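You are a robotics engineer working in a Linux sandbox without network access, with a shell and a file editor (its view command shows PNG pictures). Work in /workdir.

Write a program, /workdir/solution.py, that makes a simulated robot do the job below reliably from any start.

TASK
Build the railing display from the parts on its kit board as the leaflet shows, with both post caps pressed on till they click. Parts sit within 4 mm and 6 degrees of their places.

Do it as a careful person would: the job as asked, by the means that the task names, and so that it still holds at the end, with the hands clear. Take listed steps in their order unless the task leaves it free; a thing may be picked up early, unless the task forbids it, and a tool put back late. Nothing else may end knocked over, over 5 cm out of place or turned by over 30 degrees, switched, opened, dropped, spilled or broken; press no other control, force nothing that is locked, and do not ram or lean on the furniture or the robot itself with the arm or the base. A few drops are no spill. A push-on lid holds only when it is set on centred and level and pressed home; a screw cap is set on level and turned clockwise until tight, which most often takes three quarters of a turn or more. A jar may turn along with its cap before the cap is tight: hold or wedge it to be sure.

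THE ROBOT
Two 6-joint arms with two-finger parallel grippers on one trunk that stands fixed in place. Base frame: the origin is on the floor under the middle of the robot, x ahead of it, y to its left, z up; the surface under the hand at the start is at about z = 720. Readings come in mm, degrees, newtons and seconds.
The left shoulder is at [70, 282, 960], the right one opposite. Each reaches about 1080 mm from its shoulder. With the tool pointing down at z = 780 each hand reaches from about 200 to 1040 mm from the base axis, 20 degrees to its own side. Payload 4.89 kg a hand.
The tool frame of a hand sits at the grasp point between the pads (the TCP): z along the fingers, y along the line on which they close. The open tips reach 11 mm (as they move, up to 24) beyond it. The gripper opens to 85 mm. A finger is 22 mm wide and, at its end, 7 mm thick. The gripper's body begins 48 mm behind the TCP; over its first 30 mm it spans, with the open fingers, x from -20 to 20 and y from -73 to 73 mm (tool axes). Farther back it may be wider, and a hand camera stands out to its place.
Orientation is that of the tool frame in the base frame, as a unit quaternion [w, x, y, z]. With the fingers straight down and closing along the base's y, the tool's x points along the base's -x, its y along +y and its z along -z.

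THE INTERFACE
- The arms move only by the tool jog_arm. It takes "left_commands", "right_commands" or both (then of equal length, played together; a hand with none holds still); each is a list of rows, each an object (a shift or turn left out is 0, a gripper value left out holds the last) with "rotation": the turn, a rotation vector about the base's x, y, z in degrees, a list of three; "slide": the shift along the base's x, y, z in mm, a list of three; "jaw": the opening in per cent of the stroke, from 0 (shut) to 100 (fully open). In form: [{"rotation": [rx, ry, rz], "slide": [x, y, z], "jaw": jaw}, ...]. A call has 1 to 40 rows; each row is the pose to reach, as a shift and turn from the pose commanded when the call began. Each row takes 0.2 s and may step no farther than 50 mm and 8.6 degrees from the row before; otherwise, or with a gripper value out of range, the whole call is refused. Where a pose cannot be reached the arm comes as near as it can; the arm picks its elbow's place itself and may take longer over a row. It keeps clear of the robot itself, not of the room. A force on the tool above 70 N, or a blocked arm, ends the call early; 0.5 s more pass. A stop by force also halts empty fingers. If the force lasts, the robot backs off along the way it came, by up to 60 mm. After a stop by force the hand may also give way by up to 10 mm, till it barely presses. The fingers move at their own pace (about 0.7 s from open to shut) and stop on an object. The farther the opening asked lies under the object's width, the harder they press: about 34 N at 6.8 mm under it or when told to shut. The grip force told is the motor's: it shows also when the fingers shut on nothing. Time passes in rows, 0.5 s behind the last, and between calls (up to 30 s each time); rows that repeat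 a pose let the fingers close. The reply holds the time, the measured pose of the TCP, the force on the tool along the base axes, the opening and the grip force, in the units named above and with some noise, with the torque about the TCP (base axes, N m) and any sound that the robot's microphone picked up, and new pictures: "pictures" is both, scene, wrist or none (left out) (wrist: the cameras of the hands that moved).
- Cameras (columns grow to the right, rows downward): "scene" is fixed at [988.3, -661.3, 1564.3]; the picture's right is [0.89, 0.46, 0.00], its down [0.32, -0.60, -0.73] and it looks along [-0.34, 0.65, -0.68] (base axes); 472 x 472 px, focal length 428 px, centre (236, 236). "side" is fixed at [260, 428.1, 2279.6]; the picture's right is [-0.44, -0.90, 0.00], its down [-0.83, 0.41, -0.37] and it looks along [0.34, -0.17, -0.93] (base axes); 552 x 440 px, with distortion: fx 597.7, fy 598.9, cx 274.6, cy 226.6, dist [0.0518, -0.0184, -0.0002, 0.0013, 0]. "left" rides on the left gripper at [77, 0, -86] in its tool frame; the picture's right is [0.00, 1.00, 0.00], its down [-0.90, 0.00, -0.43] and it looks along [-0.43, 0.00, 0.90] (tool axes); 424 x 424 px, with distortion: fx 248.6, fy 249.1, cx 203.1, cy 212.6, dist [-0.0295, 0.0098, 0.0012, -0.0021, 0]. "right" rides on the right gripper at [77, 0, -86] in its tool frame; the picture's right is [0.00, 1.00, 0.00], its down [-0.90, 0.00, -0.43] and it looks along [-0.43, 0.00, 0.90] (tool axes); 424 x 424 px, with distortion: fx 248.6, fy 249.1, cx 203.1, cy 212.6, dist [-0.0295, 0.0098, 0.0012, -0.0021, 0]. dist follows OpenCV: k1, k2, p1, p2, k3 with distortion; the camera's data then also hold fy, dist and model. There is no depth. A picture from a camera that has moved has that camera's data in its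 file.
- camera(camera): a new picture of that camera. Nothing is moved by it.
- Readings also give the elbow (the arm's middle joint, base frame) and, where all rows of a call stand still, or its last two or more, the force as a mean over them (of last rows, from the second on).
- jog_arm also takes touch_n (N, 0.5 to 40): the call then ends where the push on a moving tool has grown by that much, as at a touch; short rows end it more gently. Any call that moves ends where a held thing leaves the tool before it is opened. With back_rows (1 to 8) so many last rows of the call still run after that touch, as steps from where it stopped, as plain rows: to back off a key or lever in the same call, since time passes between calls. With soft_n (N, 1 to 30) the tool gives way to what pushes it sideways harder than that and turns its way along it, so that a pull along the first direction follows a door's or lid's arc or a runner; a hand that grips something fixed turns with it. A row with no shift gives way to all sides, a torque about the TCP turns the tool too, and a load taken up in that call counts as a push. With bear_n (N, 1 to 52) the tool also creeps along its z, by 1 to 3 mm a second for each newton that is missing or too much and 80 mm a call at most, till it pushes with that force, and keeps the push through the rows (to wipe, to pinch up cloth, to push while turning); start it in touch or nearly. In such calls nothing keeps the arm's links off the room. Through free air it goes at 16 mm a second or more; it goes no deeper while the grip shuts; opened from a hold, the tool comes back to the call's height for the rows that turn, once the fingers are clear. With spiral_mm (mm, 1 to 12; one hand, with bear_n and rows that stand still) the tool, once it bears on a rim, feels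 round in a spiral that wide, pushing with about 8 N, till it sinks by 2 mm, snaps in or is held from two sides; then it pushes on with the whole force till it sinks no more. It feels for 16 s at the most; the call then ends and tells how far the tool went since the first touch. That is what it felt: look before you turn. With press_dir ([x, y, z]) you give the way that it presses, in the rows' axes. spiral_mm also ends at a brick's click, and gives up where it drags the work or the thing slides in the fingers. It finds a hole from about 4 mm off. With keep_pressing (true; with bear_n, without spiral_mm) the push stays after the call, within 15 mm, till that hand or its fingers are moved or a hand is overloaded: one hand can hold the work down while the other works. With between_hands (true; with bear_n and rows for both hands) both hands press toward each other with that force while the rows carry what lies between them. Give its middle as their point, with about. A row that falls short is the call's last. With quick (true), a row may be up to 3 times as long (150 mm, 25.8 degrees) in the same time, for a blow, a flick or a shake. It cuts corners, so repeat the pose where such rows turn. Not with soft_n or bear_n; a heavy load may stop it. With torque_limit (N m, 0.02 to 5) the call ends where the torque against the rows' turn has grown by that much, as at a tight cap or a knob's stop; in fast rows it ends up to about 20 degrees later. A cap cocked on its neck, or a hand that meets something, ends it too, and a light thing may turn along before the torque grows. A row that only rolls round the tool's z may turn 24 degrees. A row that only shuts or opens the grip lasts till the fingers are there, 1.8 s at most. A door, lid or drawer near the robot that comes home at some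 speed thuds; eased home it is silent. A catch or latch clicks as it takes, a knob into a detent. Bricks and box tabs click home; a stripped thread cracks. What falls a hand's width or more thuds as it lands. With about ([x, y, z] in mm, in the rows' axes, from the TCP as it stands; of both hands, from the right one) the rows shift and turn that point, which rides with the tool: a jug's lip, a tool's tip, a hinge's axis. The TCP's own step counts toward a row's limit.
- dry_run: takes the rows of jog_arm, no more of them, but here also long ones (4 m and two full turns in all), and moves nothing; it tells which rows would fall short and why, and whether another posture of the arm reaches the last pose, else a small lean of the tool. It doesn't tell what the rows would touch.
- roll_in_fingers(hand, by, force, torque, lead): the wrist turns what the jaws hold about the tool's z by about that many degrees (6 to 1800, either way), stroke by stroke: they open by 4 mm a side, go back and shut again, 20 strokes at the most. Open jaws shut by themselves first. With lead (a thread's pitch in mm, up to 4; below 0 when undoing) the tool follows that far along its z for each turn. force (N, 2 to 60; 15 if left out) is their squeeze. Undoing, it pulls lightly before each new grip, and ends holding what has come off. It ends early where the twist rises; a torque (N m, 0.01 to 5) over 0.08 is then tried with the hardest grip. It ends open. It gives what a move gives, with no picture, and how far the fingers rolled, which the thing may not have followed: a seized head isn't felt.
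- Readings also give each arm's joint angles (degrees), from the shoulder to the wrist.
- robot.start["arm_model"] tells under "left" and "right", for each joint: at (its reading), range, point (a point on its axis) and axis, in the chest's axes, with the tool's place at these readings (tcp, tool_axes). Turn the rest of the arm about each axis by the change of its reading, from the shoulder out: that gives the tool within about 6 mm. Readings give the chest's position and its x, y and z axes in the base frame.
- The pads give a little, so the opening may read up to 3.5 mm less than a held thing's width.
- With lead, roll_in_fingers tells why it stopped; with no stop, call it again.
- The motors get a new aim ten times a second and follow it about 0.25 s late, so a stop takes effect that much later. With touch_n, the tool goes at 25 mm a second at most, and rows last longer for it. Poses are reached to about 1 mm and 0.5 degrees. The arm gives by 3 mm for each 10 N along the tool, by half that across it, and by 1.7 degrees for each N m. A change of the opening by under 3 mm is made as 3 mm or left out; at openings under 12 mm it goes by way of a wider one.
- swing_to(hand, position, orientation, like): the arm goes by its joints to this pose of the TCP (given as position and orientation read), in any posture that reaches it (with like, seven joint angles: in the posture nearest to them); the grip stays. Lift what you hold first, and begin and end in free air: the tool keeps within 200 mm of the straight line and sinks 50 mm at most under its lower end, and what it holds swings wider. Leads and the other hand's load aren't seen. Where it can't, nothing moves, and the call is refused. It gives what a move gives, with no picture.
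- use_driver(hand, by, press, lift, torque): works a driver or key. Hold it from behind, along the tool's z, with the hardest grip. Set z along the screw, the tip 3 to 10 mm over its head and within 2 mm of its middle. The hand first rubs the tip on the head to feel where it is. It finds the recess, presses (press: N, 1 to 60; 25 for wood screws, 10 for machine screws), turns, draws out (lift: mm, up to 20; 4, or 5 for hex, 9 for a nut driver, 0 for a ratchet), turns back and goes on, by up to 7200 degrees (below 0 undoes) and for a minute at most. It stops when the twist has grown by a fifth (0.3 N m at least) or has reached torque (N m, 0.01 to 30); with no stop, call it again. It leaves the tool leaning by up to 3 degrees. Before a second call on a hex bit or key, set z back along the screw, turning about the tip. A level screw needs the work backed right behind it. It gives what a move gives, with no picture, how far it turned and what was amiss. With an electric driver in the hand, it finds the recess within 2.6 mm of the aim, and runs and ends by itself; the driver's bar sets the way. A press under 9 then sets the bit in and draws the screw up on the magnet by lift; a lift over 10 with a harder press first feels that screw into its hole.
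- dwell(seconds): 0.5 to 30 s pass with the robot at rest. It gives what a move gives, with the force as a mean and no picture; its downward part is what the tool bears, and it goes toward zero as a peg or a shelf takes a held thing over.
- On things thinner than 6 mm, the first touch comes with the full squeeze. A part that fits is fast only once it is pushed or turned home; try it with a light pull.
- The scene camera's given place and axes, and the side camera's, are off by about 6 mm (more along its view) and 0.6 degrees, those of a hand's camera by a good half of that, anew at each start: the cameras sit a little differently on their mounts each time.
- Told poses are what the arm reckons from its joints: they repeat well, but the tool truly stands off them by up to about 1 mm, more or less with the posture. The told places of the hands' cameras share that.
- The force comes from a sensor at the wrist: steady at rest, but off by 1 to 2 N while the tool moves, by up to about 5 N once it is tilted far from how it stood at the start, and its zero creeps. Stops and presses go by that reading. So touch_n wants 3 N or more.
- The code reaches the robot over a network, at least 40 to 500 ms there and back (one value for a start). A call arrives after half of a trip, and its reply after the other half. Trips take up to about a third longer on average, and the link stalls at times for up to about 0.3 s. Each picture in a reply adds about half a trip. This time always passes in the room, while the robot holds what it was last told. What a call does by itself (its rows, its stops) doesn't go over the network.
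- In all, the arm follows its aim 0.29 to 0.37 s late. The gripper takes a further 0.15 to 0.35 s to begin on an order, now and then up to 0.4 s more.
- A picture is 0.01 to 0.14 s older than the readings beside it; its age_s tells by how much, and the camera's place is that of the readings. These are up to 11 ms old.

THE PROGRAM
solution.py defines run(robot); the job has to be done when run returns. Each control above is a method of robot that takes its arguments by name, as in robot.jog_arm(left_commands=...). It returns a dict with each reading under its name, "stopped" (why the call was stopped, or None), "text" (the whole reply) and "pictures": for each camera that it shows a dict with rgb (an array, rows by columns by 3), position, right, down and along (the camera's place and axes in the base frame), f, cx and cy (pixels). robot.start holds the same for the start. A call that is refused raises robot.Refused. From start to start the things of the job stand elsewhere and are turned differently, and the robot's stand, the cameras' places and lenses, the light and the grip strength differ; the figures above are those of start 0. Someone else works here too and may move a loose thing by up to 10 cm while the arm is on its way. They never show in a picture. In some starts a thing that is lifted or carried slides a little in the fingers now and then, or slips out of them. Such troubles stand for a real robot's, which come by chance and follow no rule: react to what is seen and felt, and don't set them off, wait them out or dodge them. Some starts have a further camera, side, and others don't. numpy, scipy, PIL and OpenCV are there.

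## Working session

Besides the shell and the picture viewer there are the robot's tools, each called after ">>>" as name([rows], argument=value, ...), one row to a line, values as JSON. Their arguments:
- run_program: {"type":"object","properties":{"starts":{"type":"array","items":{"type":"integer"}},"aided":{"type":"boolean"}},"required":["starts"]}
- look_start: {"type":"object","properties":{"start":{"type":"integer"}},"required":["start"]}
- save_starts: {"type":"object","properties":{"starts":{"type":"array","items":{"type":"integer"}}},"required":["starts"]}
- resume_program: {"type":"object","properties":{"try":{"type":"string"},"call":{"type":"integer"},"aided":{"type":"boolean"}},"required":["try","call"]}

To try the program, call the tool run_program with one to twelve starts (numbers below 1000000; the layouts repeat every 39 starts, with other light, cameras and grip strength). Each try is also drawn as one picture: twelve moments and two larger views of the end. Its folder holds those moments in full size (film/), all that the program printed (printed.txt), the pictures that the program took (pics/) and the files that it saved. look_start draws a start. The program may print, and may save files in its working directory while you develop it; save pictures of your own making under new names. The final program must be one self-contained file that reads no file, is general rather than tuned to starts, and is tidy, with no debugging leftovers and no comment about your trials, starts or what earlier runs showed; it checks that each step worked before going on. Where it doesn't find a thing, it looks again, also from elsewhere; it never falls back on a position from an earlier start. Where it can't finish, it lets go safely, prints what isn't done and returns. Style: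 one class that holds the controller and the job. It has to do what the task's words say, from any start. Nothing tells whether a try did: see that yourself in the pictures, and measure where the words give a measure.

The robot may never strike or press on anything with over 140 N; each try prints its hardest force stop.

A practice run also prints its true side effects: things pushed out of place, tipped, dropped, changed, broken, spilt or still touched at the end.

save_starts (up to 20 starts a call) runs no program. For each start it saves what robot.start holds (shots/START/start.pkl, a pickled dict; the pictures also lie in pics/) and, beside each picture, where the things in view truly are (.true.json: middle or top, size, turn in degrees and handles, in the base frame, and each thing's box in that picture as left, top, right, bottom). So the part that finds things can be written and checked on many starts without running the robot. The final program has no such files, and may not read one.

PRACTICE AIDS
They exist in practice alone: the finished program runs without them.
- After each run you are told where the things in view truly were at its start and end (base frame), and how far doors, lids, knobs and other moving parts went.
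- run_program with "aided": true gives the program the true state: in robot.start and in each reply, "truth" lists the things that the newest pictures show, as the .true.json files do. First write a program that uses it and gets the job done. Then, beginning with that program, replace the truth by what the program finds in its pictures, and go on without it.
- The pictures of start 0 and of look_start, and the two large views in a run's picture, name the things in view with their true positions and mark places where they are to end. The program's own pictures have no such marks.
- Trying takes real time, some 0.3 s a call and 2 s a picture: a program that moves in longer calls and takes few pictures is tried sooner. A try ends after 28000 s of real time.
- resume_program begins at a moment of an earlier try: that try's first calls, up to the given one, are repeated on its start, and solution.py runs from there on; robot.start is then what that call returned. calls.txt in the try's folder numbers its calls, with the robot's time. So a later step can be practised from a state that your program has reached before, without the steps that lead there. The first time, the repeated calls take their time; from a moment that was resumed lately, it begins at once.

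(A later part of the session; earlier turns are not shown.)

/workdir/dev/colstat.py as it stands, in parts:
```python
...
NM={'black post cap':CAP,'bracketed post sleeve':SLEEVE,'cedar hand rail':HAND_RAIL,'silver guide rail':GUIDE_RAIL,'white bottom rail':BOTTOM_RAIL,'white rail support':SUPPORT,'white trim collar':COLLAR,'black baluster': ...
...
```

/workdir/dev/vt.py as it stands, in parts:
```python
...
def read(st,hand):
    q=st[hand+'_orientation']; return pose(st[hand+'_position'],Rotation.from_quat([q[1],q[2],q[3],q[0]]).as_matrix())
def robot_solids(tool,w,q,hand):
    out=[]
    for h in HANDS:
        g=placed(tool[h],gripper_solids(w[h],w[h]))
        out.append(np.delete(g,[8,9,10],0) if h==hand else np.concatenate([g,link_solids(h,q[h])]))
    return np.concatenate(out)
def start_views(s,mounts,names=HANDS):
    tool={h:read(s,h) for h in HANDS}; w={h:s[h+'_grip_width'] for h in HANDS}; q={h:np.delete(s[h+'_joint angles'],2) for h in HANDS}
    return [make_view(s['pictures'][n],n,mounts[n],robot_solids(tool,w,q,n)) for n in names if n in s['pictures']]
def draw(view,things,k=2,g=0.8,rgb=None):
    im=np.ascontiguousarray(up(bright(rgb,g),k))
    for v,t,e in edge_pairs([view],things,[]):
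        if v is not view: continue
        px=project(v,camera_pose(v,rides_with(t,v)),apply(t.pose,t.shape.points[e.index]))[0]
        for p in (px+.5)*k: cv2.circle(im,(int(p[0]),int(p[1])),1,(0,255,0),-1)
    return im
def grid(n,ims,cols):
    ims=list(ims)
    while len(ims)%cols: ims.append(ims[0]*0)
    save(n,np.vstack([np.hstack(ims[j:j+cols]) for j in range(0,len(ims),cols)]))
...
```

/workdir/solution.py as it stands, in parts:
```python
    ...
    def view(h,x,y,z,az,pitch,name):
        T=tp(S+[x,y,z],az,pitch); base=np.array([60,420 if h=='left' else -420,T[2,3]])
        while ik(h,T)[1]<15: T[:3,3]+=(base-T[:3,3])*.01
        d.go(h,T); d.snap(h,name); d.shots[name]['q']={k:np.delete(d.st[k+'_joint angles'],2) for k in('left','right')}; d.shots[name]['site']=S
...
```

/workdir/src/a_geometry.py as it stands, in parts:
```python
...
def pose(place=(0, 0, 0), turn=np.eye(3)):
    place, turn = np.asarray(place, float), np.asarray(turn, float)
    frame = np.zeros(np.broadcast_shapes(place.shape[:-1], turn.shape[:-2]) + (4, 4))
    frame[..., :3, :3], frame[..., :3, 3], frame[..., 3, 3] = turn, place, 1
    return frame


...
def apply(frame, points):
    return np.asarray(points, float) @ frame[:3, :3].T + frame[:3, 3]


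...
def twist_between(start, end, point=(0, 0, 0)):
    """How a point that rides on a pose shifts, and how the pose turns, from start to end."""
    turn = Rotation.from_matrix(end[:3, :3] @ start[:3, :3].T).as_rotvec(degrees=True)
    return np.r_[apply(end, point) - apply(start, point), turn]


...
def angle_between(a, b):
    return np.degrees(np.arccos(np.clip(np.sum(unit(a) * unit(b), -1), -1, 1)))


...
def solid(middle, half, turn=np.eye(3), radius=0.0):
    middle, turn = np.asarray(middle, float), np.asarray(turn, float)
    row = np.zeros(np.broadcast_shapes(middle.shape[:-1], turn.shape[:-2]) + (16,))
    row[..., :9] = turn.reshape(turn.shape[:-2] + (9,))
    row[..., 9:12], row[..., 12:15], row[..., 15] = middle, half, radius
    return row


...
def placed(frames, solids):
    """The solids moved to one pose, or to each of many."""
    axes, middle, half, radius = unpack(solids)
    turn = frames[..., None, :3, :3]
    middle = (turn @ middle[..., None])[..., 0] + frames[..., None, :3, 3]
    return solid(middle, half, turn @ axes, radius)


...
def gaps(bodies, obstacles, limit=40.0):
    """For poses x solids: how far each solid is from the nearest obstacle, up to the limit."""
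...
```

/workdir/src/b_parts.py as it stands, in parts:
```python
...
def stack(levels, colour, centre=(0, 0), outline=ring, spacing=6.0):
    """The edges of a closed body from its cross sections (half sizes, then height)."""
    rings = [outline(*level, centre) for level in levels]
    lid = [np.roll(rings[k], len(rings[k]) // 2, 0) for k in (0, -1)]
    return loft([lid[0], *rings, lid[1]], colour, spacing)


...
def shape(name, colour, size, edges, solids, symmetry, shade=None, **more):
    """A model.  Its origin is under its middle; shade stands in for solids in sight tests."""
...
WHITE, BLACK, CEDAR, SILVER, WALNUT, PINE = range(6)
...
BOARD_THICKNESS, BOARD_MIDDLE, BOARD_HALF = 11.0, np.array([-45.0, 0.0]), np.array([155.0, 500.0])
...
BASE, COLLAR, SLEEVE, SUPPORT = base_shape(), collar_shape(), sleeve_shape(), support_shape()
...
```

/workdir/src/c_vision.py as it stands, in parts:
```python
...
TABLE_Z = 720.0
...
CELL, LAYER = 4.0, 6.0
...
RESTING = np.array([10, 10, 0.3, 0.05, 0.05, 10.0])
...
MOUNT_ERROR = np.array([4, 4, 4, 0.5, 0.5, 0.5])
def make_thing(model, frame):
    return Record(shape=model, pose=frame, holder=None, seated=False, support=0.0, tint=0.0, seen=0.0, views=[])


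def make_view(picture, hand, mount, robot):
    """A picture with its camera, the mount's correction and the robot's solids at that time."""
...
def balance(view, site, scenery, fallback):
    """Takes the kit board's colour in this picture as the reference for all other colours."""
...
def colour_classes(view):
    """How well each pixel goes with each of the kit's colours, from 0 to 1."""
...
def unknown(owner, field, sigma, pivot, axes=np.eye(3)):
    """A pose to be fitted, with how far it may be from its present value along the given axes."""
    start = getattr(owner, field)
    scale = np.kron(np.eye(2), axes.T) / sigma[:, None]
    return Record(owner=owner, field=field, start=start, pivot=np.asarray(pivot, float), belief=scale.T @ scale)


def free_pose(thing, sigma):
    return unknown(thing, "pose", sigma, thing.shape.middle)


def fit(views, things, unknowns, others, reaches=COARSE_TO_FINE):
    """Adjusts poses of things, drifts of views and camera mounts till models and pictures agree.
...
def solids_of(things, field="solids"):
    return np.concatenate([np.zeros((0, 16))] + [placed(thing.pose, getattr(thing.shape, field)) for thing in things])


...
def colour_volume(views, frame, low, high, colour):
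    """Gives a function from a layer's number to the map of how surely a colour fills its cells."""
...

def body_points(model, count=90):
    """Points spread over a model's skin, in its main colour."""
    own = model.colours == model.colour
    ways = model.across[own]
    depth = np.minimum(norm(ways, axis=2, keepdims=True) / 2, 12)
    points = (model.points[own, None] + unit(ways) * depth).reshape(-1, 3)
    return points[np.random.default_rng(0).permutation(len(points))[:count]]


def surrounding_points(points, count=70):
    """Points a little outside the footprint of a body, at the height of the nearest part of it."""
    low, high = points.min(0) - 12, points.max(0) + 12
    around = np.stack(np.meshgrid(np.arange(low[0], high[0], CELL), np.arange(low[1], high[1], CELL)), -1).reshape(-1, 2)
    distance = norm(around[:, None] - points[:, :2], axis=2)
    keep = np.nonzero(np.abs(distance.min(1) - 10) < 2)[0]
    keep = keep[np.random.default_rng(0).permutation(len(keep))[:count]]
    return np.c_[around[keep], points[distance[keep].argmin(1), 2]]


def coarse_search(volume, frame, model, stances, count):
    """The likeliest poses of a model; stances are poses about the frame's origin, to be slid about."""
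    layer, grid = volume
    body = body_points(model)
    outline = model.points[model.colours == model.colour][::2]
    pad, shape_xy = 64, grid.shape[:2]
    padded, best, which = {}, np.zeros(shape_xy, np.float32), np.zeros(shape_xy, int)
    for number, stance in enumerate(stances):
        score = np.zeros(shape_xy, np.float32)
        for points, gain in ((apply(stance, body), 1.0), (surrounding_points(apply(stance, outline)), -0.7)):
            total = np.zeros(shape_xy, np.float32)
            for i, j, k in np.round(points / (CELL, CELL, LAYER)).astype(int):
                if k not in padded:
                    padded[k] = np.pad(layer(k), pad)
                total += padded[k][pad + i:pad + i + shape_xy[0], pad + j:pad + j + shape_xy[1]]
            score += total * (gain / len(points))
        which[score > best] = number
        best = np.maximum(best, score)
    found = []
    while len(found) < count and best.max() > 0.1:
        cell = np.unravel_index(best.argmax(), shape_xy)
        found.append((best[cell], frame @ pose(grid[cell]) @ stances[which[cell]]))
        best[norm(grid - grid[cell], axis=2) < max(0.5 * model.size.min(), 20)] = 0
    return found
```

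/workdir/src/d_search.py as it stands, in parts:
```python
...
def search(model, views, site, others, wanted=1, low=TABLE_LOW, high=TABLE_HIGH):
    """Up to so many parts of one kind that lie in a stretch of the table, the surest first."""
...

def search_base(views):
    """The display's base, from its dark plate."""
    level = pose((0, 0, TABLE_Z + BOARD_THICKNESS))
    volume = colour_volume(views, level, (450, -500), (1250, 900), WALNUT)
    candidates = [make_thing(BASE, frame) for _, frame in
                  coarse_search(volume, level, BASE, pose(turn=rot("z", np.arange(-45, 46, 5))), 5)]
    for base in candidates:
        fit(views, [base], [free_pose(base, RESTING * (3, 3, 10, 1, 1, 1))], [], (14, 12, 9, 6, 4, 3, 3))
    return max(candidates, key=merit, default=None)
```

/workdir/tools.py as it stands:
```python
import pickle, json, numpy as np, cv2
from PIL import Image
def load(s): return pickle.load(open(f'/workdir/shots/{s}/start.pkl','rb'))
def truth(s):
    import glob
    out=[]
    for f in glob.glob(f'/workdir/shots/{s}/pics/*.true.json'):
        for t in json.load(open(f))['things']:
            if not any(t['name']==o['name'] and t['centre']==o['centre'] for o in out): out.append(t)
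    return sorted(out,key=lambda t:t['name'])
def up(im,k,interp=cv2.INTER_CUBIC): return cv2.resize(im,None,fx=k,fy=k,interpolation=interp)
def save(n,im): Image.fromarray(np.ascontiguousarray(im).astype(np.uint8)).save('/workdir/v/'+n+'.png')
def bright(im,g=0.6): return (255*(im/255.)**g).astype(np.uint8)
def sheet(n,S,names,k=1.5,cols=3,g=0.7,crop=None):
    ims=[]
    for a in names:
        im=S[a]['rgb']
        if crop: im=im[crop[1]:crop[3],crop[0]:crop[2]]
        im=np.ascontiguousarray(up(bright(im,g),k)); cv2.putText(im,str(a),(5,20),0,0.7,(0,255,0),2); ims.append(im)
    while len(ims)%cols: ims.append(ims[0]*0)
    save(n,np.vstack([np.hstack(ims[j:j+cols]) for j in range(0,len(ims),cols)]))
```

View /workdir/v/t.png

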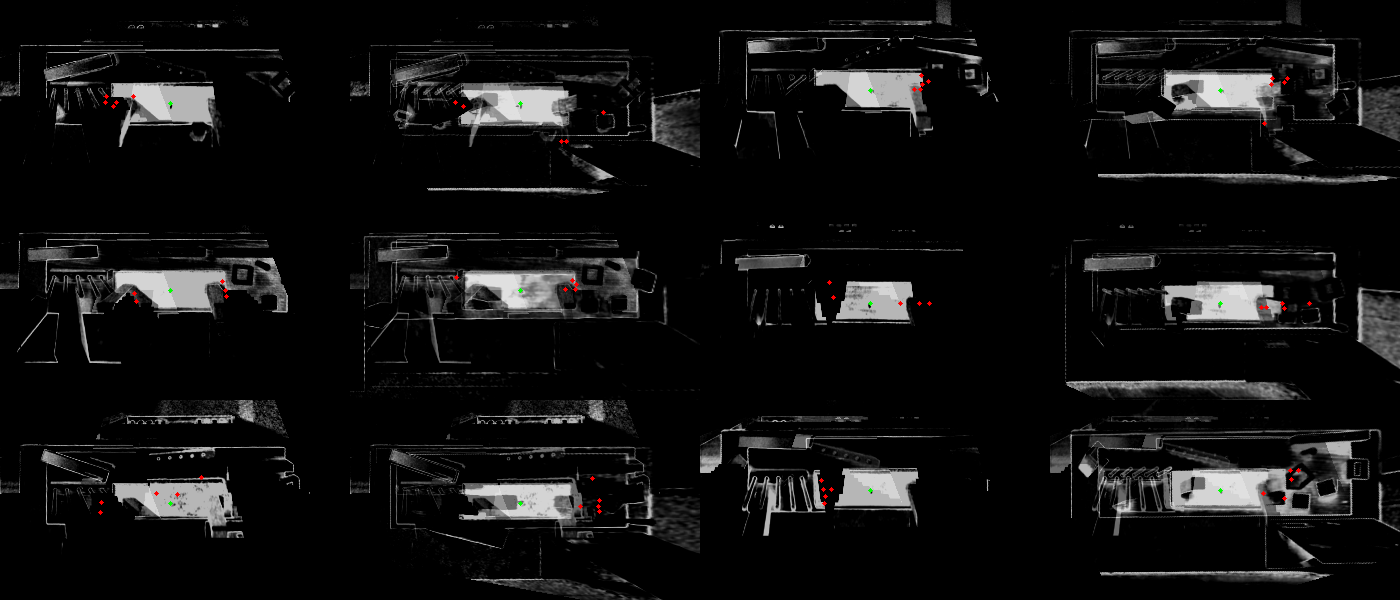

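```bash
cd /workdir; python - <<'EOF'
import re
p='src/c_vision.py'; s=open(p).read()
old=s[s.index('def surrounding_points'):s.index('def coarse_search')]
new='''def surrounding_points(model, stance, count=70):
    """Points a little outside the footprint of a body, at the height of the nearest part of it."""
    points = apply(stance, model.points[model.colours == model.colour][::2])
    low, high = points.min(0) - 12, points.max(0) + 12
    around = np.stack(np.meshgrid(np.arange(low[0], high[0], CELL), np.arange(low[1], high[1], CELL)), -1).reshape(-1, 2)
    distance = norm(around[:, None] - points[:, :2], axis=2)
    around = np.c_[around, points[distance.argmin(1), 2]][np.abs(distance.min(1) - 10) < 2]
    around = around[gaps(solid(around, (0, 0, 0)), placed(stance, model.solids)) > 3]
    return around[np.random.default_rng(0).permutation(len(around))[:count]]


'''
s=s.replace(old,new)
s=s.replace('''    outline = model.points[model.colours == model.colour][::2]
''','').replace('surrounding_points(apply(stance, outline))','surrounding_points(model, stance)')
s=s.replace("max(0.5 * model.size.min(), 20)","max(0.5 * np.median(model.size), 20)")
open(p,'w').write(s)
EOF
python dev/vt.py
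```

```text
0 [-3.81 -3.39  0.13 -0.06 -0.01  0.38] 0.45 0.46 837  1.4s
1 [-1.68 -0.55  0.52 -0.01  0.02 -0.03] 0.66 0.64 647  1.2s
2 [-7.72 -6.48  7.09  0.04  0.    0.31] 0.48 0.48 716  1.2s
3 [ 10.38 -12.55 -10.52  -0.05  -0.03  -0.21] 0.44 0.52 796  1.2s
4 [-4.33 -3.07 -1.76 -0.    0.02  0.31] 0.59 0.46 749  1.3s
5 [  -4.37 -157.1     4.36    0.     -0.01   -0.13] 0.28 0.46 630  1.2s
6 [ 3.5  -0.61 -4.91  0.01  0.    0.32] 0.44 0.56 685  1.2s
7 [ 1.31  0.63 -6.68 -0.03 -0.   -0.29] 0.50 0.47 829  1.3s
8 [-1.28  0.16 -3.57  0.01  0.    0.15] 0.50 0.54 795  1.3s
9 [ 0.9   0.66 -3.75  0.   -0.   -0.14] 0.52 0.48 778  1.3s
10 [-1.4  -2.97  3.64  0.01 -0.02  0.28] 0.49 0.55 847  1.4s
11 [ 1.41 32.96 -1.63  0.02  0.02  0.16] 0.35 0.58 853  1.4s
12 [ 4.18  0.35  9.5  -0.   -0.    3.03] 0.39 0.48 610  1.3s
13 [  9.57   2.02 -13.62   0.05  -0.    -0.45] 0.53 0.62 708  1.4s
14 [-3.22  0.1   4.83  0.02  0.02  0.01] 0.62 0.60 740  1.4s
15 [ -6.8  -86.44   2.96  -0.01   0.     0.26] 0.30 0.40 732  1.4s
16 [ 0.98 15.1   1.3   0.05  0.01  0.22] 0.40 0.56 671  1.3s
17 [ 0.4  -3.43  0.23 -0.07  0.   -0.28] 0.45 0.59 825  1.4s
18 [ 9.93 53.33 -0.84 -0.01 -0.   -8.42] 0.22 0.36 698  1.4s
19 [ 1.91  4.58  0.05  0.05  0.02 -0.14] 0.54 0.64 737  1.3s
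20 [ 1.32 -0.89 -3.66 -0.    0.01  0.14] 0.68 0.63 651  1.3s
21 [-3.11  0.69 -0.06  0.06  0.02  0.08] 0.58 0.55 639  1.3s
22 [ 1.17  2.13 -3.89 -0.06 -0.02  0.21] 0.51 0.63 815  1.4s
23 [-6.12 -5.39  2.63  0.    0.    0.28] 0.41 0.63 734  1.3s
24 [-6.29 -0.26  9.19  0.06  0.01  2.53] 0.33 0.49 735  1.3s
25 [-6.4   0.35  2.68  0.02  0.    0.29] 0.53 0.39 457  1.3s
26 [ 0.73 -2.12 -1.24 -0.02 -0.01  0.28] 0.45 0.52 737  1.4s
27 [ 5.68 -2.23 -7.09 -0.02 -0.02 -0.07] 0.41 0.41 658  1.2s
28 [ 3.82  4.43 -8.05 -0.03  0.02 -0.56] 0.42 0.47 776  1.1s
29 [-4.02  2.8   3.51 -0.02  0.    0.46] 0.68 0.69 716  1.2s
30 [-1.14  0.27  2.28 -0.07  0.01  0.22] 0.57 0.52 732  1.3s
31 [13.14 63.66 -4.26 -0.03  0.01 -3.62] 0.23 0.42 727  1.3s
32 [ 1.57 -1.7  -3.25  0.04 -0.   -0.24] 0.56 0.53 814  1.3s
33 [-8.38  8.09  4.22  0.03  0.    4.59] 0.31 0.38 695  1.3s
34 [-8.29 73.37  7.44 -0.02  0.    0.1 ] 0.28 0.37 666  1.2s
35 [-13.86  -8.57   4.3    0.     0.01   0.26] 0.44 0.43 725  1.2s
36 [-1.6  -4.74  0.49 -0.02  0.01  0.09] 0.51 0.58 733  1.2s
37 [-5.35 -1.43  6.16 -0.02  0.02  1.75] 0.45 0.40 694  1.3s
38 [-2.53  0.66 -0.37 -0.08  0.01 -0.18] 0.66 0.69 701  1.3s
39 [-0.77 -2.75 -1.4   0.04 -0.01 -0.48] 0.55 0.60 553  1.2s
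```

```bash
cd /workdir; python - <<'EOF'
p='src/c_vision.py'; s=open(p).read()
old=s[s.index('def body_points'):s.index('def surrounding_points')]
new='''def body_points(model, count=90):
    """Points spread over a model's skin, in its main colour."""
    random = np.random.default_rng(0)
    own = model.colours == model.colour
    starts, ways = np.repeat(model.points[own], 2, 0), model.across[own].reshape(-1, 3)
    area = np.minimum(norm(ways, axis=1), 60)
    chosen = random.choice(len(ways), count, p=area / area.sum())
    return starts[chosen] + ways[chosen] * random.uniform(0.05, 0.5, (count, 1))


'''
s=s.replace(old,new)
open(p,'w').write(s)
p='src/d_search.py'; s=open(p).read()
old=s[s.index('def search_base'):]
new='''def search_base(views):
    """The display's base: its dark plate gives the rough place, then it is tried along its length."""
    def fitted(frame):
        base = make_thing(BASE, frame)
        drifts = [unknown(view, "drift", MOUNT_ERROR, view.told[:3, 3]) for view in views]
        fit(views, [base], [free_pose(base, RESTING * (4, 4, 4, 1, 1, 1)), *drifts], [], (14, 12, 9, 6, 4, 3, 3))
        for item in drifts:
            item.owner.drift = item.start
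        return base

    level = pose((0, 0, TABLE_Z + BOARD_THICKNESS))
    volume = colour_volume(views, level, (450, -500), (1250, 900), WALNUT)
    rough = coarse_search(volume, level, BASE, pose(turn=rot("z", np.arange(-45, 46, 5))), 4)
    best = max((fitted(frame) for _, frame in rough), key=merit, default=make_thing(BASE, level))
    return max((fitted(best.pose @ pose((0, y, 0))) for y in range(-125, 126, 25)), key=merit)
'''
s=s.replace(old,new)
open(p,'w').write(s)
EOF
python dev/vt.py
```

```text
0 [-2.2   5.72 -0.93 -0.01 -0.    0.34] 0.77 0.61 821  1.9s
1 [-4.37  1.23 -0.62  0.    0.    0.07] 0.71 0.62 657  1.9s
2 [-2.46  2.75 -0.42 -0.01  0.01  0.52] 0.72 0.60 732  2.1s
3 [-12.24  -4.24   0.26  -0.    -0.02  -5.18] 0.37 0.46 840  2.3s
4 [17.21  4.06 -2.33 -0.01 -0.   -6.1 ] 0.38 0.44 640  2.2s
5 [-24.66   3.91  -0.77  -0.01  -0.   -11.73] 0.32 0.40 683  1.9s
6 [-25.71   2.63  -0.13  -0.02  -0.01  -3.5 ] 0.38 0.42 789  2.1s
7 [-1.7  -0.47  0.34 -0.01  0.01  0.05] 0.73 0.52 834  2.1s
8 [-1.29 -0.18 -0.68  0.03  0.    0.05] 0.75 0.62 789  2.2s
9 [ 0.14  3.57 -1.13 -0.01  0.   -0.15] 0.70 0.54 740  2.0s
10 [ 0.31  0.53  0.25 -0.02  0.02  0.15] 0.70 0.63 863  2.0s
11 [-0.21  1.15  0.75  0.03  0.01  0.08] 0.76 0.72 831  2.0s
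12 [ 5.53  3.78 -1.08  0.04 -0.01 -0.09] 0.73 0.70 604  1.8s
13 [ 1.52  1.    0.48 -0.01  0.   -0.21] 0.77 0.65 740  2.0s
14 [ 1.76 -0.96 -0.15  0.    0.01 -0.13] 0.79 0.70 746  2.2s
15 [ 2.52  0.96 -0.98  0.01 -0.   -0.01] 0.70 0.60 772  2.1s
16 [ 0.34 -1.33  0.26  0.01  0.02 -0.04] 0.66 0.61 682  2.2s
17 [-0.77  0.13 -0.2  -0.01  0.02 -0.01] 0.70 0.66 812  2.4s
18 [18.05 13.01  0.27  0.    0.01  7.77] 0.34 0.40 747  2.3s
19 [ 2.31  0.59  0.27 -0.    0.01 -0.25] 0.75 0.66 717  2.2s
20 [ 2.41  0.54 -0.18 -0.01  0.    0.08] 0.73 0.62 655  2.2s
21 [-13.75  -0.16   0.4   -0.01  -0.    -5.76] 0.36 0.42 650  2.3s
22 [-3.43  4.63  0.34 -0.    0.01  0.38] 0.69 0.67 819  2.5s
23 [ 0.17  0.13 -1.13 -0.02 -0.   -0.29] 0.76 0.80 746  2.3s
24 [-1.22  3.9  -0.23 -0.01  0.   -0.03] 0.75 0.69 779  2.3s
25 [-2.19 -2.49  0.03  0.01  0.01  0.22] 0.69 0.46 452  2.0s
26 [-15.3   -4.79   0.48  -0.01  -0.02  -5.88] 0.28 0.34 786  2.2s
27 [ 5.59  1.7  -0.14 -0.01  0.01 -0.65] 0.53 0.54 594  1.7s
28 [ 0.98  1.33 -0.15 -0.03  0.   -0.09] 0.71 0.53 740  1.9s
29 [-9.69 -2.63  0.07 -0.01 -0.01 -2.75] 0.50 0.57 695  2.0s
30 [-0.39  2.44  0.58  0.02  0.01  0.06] 0.76 0.60 721  2.0s
31 [-12.45  -3.18   0.6   -0.02  -0.    -1.56] 0.52 0.56 793  2.1s
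32 [ 1.81 -0.26 -0.85  0.01  0.   -0.03] 0.75 0.61 796  2.3s
33 [-5.   -4.17 -0.4   0.    0.    0.22] 0.68 0.49 731  2.2s
34 [-13.5    2.07   0.77  -0.01   0.02  -0.14] 0.60 0.52 715  2.3s
35 [-3.9  -3.07 -0.86 -0.02  0.01 -0.01] 0.72 0.63 701  2.2s
36 [ 1.63 -1.33 -0.53 -0.02  0.   -0.06] 0.68 0.70 699  2.1s
37 [-2.29  1.59 -0.64  0.   -0.01  0.12] 0.68 0.51 723  2.2s
38 [ 2.98  2.29  0.17 -0.02  0.01 -0.29] 0.74 0.74 715  2.1s
39 [ -6.32  -4.66   0.23   0.01   0.   -13.88] 0.33 0.40 555  2.0s
```

```bash
cd /workdir; python - <<'EOF'
p='src/d_search.py'; s=open(p).read()
s=s.replace('''    return max((fitted(best.pose @ pose((0, y, 0))) for y in range(-125, 126, 25)), key=merit)
''','''    shifts, spins = pose(np.outer(np.arange(-125, 126, 25), (0, 1, 0))), pose(turn=rot("z", np.arange(-15, 16, 3)))
    for changes in (shifts, spins, shifts, spins):
        if best.support < 0.66:
            best = max((fitted(best.pose @ change) for change in changes), key=merit)
    return best
''').replace("then it is tried along its length.","which is then shifted and turned.")
open(p,'w').write(s)
EOF
python dev/vt.py | awk '{printf "%s;  ", $0; if (NR%2==0) print ""}'
```

```text
0 [-2.17  5.67 -0.5  -0.01 -0.    0.34] 0.77 0.61 817  1.2s;  1 [-4.37  1.23 -0.62  0.    0.    0.07] 0.71 0.62 657  1.8s;  
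2 [-2.46  2.75 -0.42 -0.01  0.01  0.52] 0.72 0.60 732  1.9s;  3 [ 1.75 -2.57 -0.   -0.   -0.02  0.12] 0.73 0.64 767  3.0s;  
4 [ 3.35 -1.89 -2.17 -0.01 -0.    0.21] 0.72 0.56 752  3.2s;  5 [ 1.41  0.44 -0.92 -0.01 -0.   -0.07] 0.74 0.63 613  3.0s;  
6 [ 2.29 -0.56 -0.17 -0.02 -0.    0.05] 0.69 0.61 686  4.1s;  7 [-1.69 -0.41  0.19 -0.    0.01  0.07] 0.73 0.52 833  1.2s;  
8 [-1.39 -0.29 -0.38  0.01  0.    0.05] 0.74 0.62 789  1.2s;  9 [ 0.14  3.57 -1.13 -0.01  0.   -0.15] 0.70 0.54 740  2.2s;  
10 [ 0.4   0.85  0.14 -0.01  0.01  0.15] 0.70 0.63 864  1.2s;  11 [-0.21  1.15  0.75  0.03  0.01  0.08] 0.76 0.72 831  2.2s;  
12 [ 1.45  3.58 -0.78  0.02  0.   -0.2 ] 0.73 0.70 620  1.2s;  13 [ 1.53  0.95  0.26 -0.    0.   -0.22] 0.78 0.65 733  1.2s;  
14 [ 1.76 -0.96 -0.15  0.    0.01 -0.13] 0.79 0.70 746  2.1s;  15 [ 2.52  0.96 -0.98  0.01 -0.   -0.01] 0.70 0.60 772  2.0s;  
16 [ 0.38 -1.09  0.66  0.02  0.03 -0.04] 0.66 0.61 683  4.8s;  17 [-0.06 -0.07 -0.32 -0.    0.01 -0.08] 0.68 0.66 800  1.3s;  
18 [ 0.57 -2.44  0.52  0.02  0.02 -0.02] 0.66 0.52 737  4.2s;  19 [ 2.31  0.59  0.27 -0.    0.01 -0.25] 0.75 0.66 717  2.0s;  
20 [ 1.93  0.57 -0.12 -0.    0.    0.04] 0.73 0.63 651  1.0s;  21 [-1.12 -0.58  0.3   0.    0.   -0.01] 0.72 0.56 640  2.8s;  
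22 [-3.29  4.59  0.2  -0.    0.    0.37] 0.69 0.67 822  1.2s;  23 [ 0.17  0.13 -1.13 -0.02 -0.   -0.29] 0.76 0.80 746  2.0s;  
24 [-1.22  3.9  -0.23 -0.01  0.   -0.03] 0.75 0.69 779  2.0s;  25 [-2.04 -2.43  0.06  0.    0.    0.25] 0.70 0.45 450  1.1s;  
26 [-1.56 -6.25  0.82 -0.01 -0.02 -0.09] 0.67 0.51 756  2.9s;  27 [ 3.6   3.07 -0.69 -0.04  0.02  0.17] 0.66 0.58 585  4.2s;  
28 [ 0.98  1.33 -0.15 -0.03  0.   -0.09] 0.71 0.53 740  2.0s;  29 [-3.01  5.13  0.17 -0.01 -0.01  0.42] 0.81 0.72 699  3.0s;  
30 [-0.39  2.44  0.58  0.02  0.01  0.06] 0.76 0.60 721  1.9s;  31 [ 1.18  0.49 -0.05 -0.02 -0.01  0.19] 0.72 0.66 792  3.1s;  
32 [ 1.86 -0.28 -0.46  0.    0.   -0.03] 0.75 0.61 793  1.2s;  33 [-5.   -4.17 -0.4   0.    0.    0.22] 0.68 0.49 731  2.0s;  
34 [ 2.75  2.09 -0.51 -0.01  0.   -0.09] 0.66 0.57 722  4.0s;  35 [-3.9  -3.07 -0.86 -0.02  0.01 -0.01] 0.72 0.63 701  2.2s;  
36 [ 1.63 -1.33 -0.53 -0.02  0.   -0.06] 0.68 0.70 699  2.2s;  37 [-2.3   1.49 -0.36  0.   -0.    0.13] 0.68 0.51 726  1.3s;  
38 [ 2.98  2.29  0.17 -0.02  0.01 -0.29] 0.74 0.74 715  2.3s;  39 [ 1.31 -1.4   0.01  0.01  0.01  0.06] 0.75 0.63 547  2.8s;  
```

```bash
cd /workdir; cat > dev/st.py <<'EOF'
from vt import *
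def survey(i,path=None,verbose=True):
    s=load(i); S=pickle.load(open(path or f'/workdir/runs/006_start{i}/shots.pkl','rb'))
    mounts={n:Record(pose=np.eye(4)) for n in s['pictures']}
    t0=time.time()
    base=search_base(start_views(s,mounts,('left','right','scene')))
    V=[make_view(p,p['hand'],mounts[p['hand']],robot_solids(p['tool'],p['w'],p['q'],p['hand'])) for p in S.values()]
    for v,p in zip(V,S.values()): v.rgb=p['rgb']
    last={h:PINE_TINT for h in HANDS}
    for v in V: balance(v,base.pose,solids_of([base],'shade'),last[v.hand]); last[v.hand]=v.pine
    def adjust(things,reaches):
        U=[free_pose(t,RESTING*(1,1,5,1,1,1) if t is base else LOOSE) for t in things]
        for h in HANDS:
            u=unknown(mounts[h],'pose',MOUNT_ERROR,(0,0,0)); u.start=np.eye(4); U.append(u)
        for v in V:
            u=unknown(v,'drift',ARM_ERROR,v.told[:3,3]); u.start=np.eye(4); U.append(u)
        fit(V,things,U,[],reaches)
    adjust([base],COARSE_TO_FINE)
    TS=tsite(truth(i))
    print('base',twist_between(TS,base.pose),'%.2f'%base.support,[twist_between(np.eye(4),mounts[h].pose) for h in HANDS],'%.1fs'%(time.time()-t0))
    site=base.pose; found=[base]
    for y in HOLES:
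        b=make_thing(BALUSTER,site@pose((RACK_MIDDLE[0],RACK_MIDDLE[1]+y,0))); found.append(b)
    fit(V,found[1:],[free_pose(b,np.array([2,2,1,1,1,.1])) for b in found[1:]],[base],FINE)
    for m,n in((SLEEVE,2),(HAND_RAIL,1),(BOTTOM_RAIL,1),(GUIDE_RAIL,1),(COLLAR,2),(CAP,2),(SUPPORT,1)):
        t0=time.time(); f=search(m,V,site,found,n); found+=f; print(m.name,len(f),'%.1fs'%(time.time()-t0),end='; ')
    print()
    adjust(found,FINE)
    print('base',twist_between(TS,base.pose),'%.2f'%base.support,[twist_between(np.eye(4),mounts[h].pose) for h in HANDS])
    T=[t for t in truth(i) if t['name'] in NM]
    for f in found[1:]:
        c=apply(f.pose,f.shape.middle+([9,0,0] if f.shape is SLEEVE else 0)); t=min((t for t in T if NM[t['name']] is f.shape),key=lambda t:norm(c-t['centre']),default=None)
        if t is None: print(f.shape.name,'no truth',c); continue
        print('%-12s'%f.shape.name,c-t['centre'],'yaw %.1f/%d tilt %.1f/%d'%(np.degrees(np.arctan2(f.pose[1,0],f.pose[0,0])),t['yaw'],angle_between(f.pose[:3,2],UP),t['tilt']),'sup %.2f tint %.2f seen %d'%(f.support,f.tint,f.seen))
    return V,found,mounts
if __name__=='__main__':
    for i in map(int,sys.argv[1:]):
        V,found,mounts=survey(i)
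        grid('st%d'%i,[draw(v,found,1.3,rgb=v.rgb) for v in [V[k] for k in (1,2,4,6,7,8)]],3)
EOF
python dev/st.py 37 2
```

```text
base [ 0.47 -0.02 -0.63  0.01 -0.01 -0.06] 0.69 [array([ 0.22,  4.73, -1.72,  0.3 , -0.08,  0.06]), array([ 5.27, -1.31,  1.93,  0.14,  0.11, -0.09])] 1.6s
sleeve 2 8.1s; hand rail 0 2.2s; bottom rail 1 2.7s; guide rail 0 2.9s; collar 2 1.3s; cap 2 1.1s; support 1 1.1s; 
base [ 0.45 -0.3  -0.69  0.02 -0.02 -0.08] 0.69 [array([-0.04,  4.63, -1.79,  0.27, -0.08,  0.08]), array([ 4.98, -1.57,  1.99,  0.13,  0.11, -0.07])]
baluster     [-0.35 -0.58 -2.26] yaw 4.9/-90 tilt 0.2/0 sup 0.87 tint 0.73 seen 146
baluster     [-0.16 -0.49 -2.15] yaw 3.7/-90 tilt 0.8/0 sup 0.79 tint 0.89 seen 133
baluster     [-0.9  -0.8  -1.14] yaw -8.1/-90 tilt 0.3/0 sup 0.86 tint 0.88 seen 129
baluster     [ 0.19 -0.68 -2.96] yaw -7.0/-90 tilt 0.1/0 sup 0.88 tint 0.89 seen 132
baluster     [ 0.26 -0.53 -2.73] yaw 34.5/-90 tilt 0.1/0 sup 0.86 tint 0.80 seen 177
sleeve       [143.63 766.82  -0.56] yaw -9.4/86 tilt 11.2/35 sup 0.35 tint 0.79 seen 498
sleeve       [ 129.5  1071.08   -6.43] yaw -6.2/86 tilt 29.2/35 sup 0.32 tint 0.59 seen 368
bottom rail  [  68.89 -350.36    2.02] yaw 90.0/90 tilt 91.8/0 sup 0.64 tint 0.70 seen 208
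collar       [ 0.74 -0.27 -1.06] yaw 12.2/12 tilt 0.2/0 sup 0.81 tint 0.96 seen 359
collar       [ 0.68 -0.24 -1.06] yaw 85.3/-95 tilt 0.3/0 sup 0.81 tint 0.95 seen 432
cap          [ 1.74 -0.11 -1.48] yaw 74.1/164 tilt 1.5/0 sup 0.59 tint 0.88 seen 362
cap          [ 184.21 -945.1   -10.06] yaw 11.2/16 tilt 33.0/0 sup 0.22 tint 0.81 seen 230
support      [ 6.17  5.14 -8.05] yaw 140.0/-48 tilt 70.8/0 sup 0.42 tint 0.66 seen 168
base [ 1.35 -0.57 -0.57 -0.01  0.01 -0.03] 0.75 [array([-2.63,  0.82, -0.12,  0.2 , -0.32,  0.  ]), array([ 2.83, -2.14, -1.24, -0.15,  0.25,  0.05])] 2.7s
sleeve 2 8.0s; hand rail 1 2.5s; bottom rail 1 2.8s; guide rail 1 2.7s; collar 2 1.0s; cap 2 1.2s; support 1 0.8s; 
base [ 1.31 -0.69 -0.56 -0.01  0.01 -0.04] 0.76 [array([-2.74,  0.79, -0.06,  0.19, -0.33,  0.02]), array([ 2.88, -2.26, -1.3 , -0.15,  0.23,  0.04])]
baluster     [ 0.86 -0.96 -1.04] yaw 4.3/-90 tilt 0.4/0 sup 0.88 tint 0.68 seen 144
baluster     [ 0.32 -0.69 -1.3 ] yaw 10.0/-90 tilt 0.1/0 sup 0.89 tint 0.78 seen 132
baluster     [ 0.62 -0.81 -1.58] yaw -15.7/-90 tilt 0.3/0 sup 0.87 tint 0.77 seen 129
baluster     [ 0.57 -0.76 -1.69] yaw -0.3/-90 tilt 0.1/0 sup 0.88 tint 0.79 seen 132
baluster     [ 1.16 -0.67 -1.72] yaw -2.7/-90 tilt 0.2/0 sup 0.89 tint 0.69 seen 179
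sleeve       [ 0.85  8.67 -8.91] yaw -157.7/-90 tilt 89.9/90 sup 0.77 tint 0.77 seen 520
sleeve       [-44.63 620.52  84.67] yaw 76.0/-90 tilt 166.2/90 sup 0.44 tint 0.73 seen 610
hand rail    [ 1.  -1.  -1.9] yaw 90.0/-90 tilt 1.3/0 sup 0.77 tint 0.84 seen 63
bottom rail  [ 1.37 -0.28 -0.67] yaw 86.8/-93 tilt 0.4/0 sup 0.94 tint 0.87 seen 539
guide rail   [ 1.28 15.62 -1.03] yaw 90.0/-90 tilt 0.3/0 sup 0.41 tint 0.88 seen 429
collar       [ 1.44 -0.57 -1.25] yaw 86.0/-94 tilt 0.2/0 sup 0.88 tint 0.93 seen 411
collar       [ 1.23  0.29 -0.41] yaw -1.3/89 tilt 14.8/14 sup 0.85 tint 0.98 seen 417
cap          [ 1.55 -0.39  0.02] yaw 7.1/7 tilt 0.4/0 sup 0.62 tint 0.85 seen 313
cap          [139.   -99.16   3.09] yaw 75.9/-72 tilt 14.9/0 sup 0.45 tint 0.67 seen 497
support      [-337.65  -68.53  -17.62] yaw -0.3/-112 tilt 83.5/0 sup 0.32 tint 0.91 seen 161
```

View /workdir/v/st37.png

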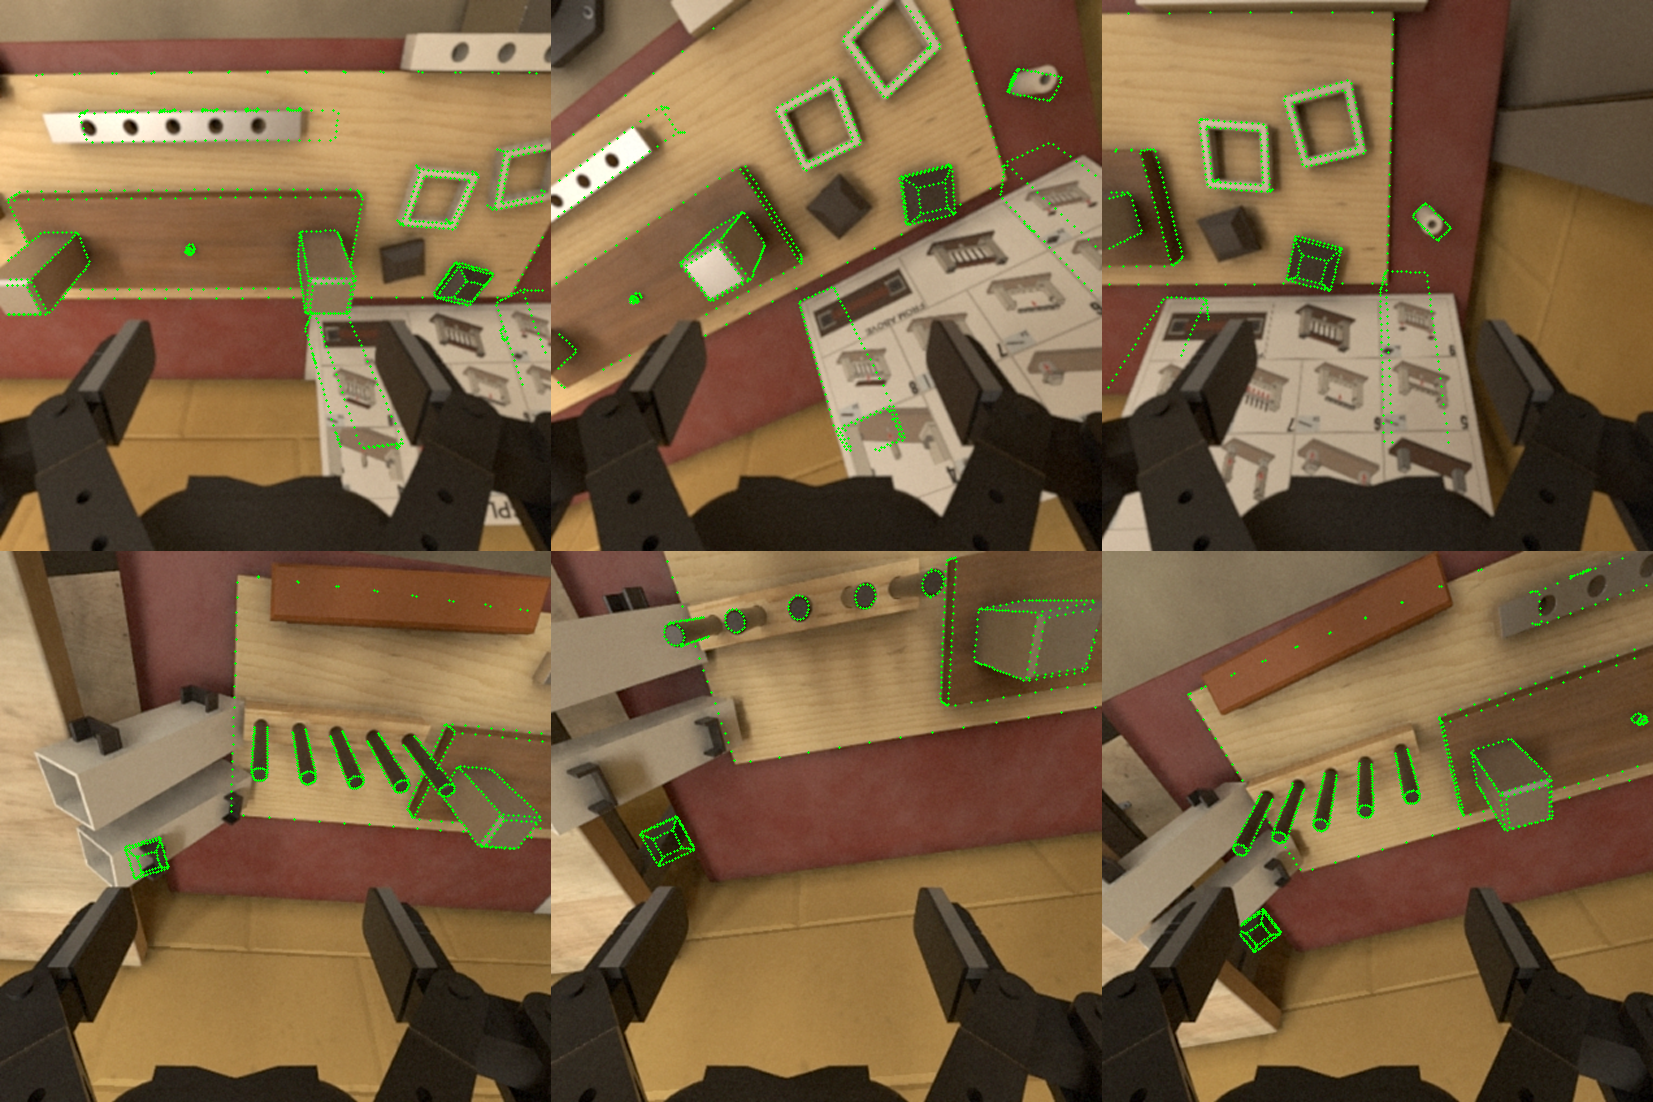

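```bash
cd /workdir; cat > /tmp/t.py <<'EOF'
import sys; sys.path[:0]=['/workdir/dev']
from st import *
import st
st.search=lambda *a,**k:[]
ims=[]
for i in (37,2):
    V,found,m=survey(i)
    for k in (1,2,6,8):
        v=V[k]; print(v.pine); ims.append(np.dstack([colour_classes(v)[c]*255 for c in (CEDAR,BLACK,WHITE)]))
    for c,l in ((WHITE,3),(WHITE,20),(BLACK,3),(CEDAR,3)):
        vol=colour_volume(V,found[0].pose,TABLE_LOW,TABLE_HIGH,c); im=np.zeros((424,424,3)); a=up(vol[0](l)*255,1.27); im[:a.shape[0],:a.shape[1]]=a[...,None].clip(0,255); ims.append(im)
grid('t',ims,4)
EOF
python /tmp/t.py | grep -v balu
```

```text
base [ 0.47 -0.02 -0.63  0.01 -0.01 -0.06] 0.69 [array([ 0.22,  4.73, -1.72,  0.3 , -0.08,  0.06]), array([ 5.27, -1.31,  1.93,  0.14,  0.11, -0.09])] 1.6s
sleeve 0 0.0s; hand rail 0 0.0s; bottom rail 0 0.0s; guide rail 0 0.0s; collar 0 0.0s; cap 0 0.0s; support 0 0.0s; 
base [ 0.54 -0.06 -0.69  0.02 -0.01 -0.06] 0.69 [array([ 0.16,  4.82, -1.68,  0.3 , -0.08,  0.07]), array([ 5.15, -1.48,  2.02,  0.13,  0.11, -0.08])]
[4.86 0.27 0.48]
[4.83 0.27 0.48]
[4.77 0.25 0.47]
[4.68 0.24 0.47]
base [ 1.35 -0.57 -0.57 -0.01  0.01 -0.03] 0.75 [array([-2.63,  0.82, -0.12,  0.2 , -0.32,  0.  ]), array([ 2.83, -2.14, -1.24, -0.15,  0.25,  0.05])] 2.4s
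sleeve 0 0.0s; hand rail 0 0.0s; bottom rail 0 0.0s; guide rail 0 0.0s; collar 0 0.0s; cap 0 0.0s; support 0 0.0s; 
base [ 1.37 -0.59 -0.64 -0.01  0.02 -0.03] 0.75 [array([-2.67,  0.84, -0.03,  0.21, -0.32, -0.  ]), array([ 2.91, -2.1 , -1.25, -0.14,  0.23,  0.05])]
[4.64 0.25 0.43]
[4.72 0.25 0.42]
[4.65 0.27 0.45]
[4.6  0.27 0.45]
```

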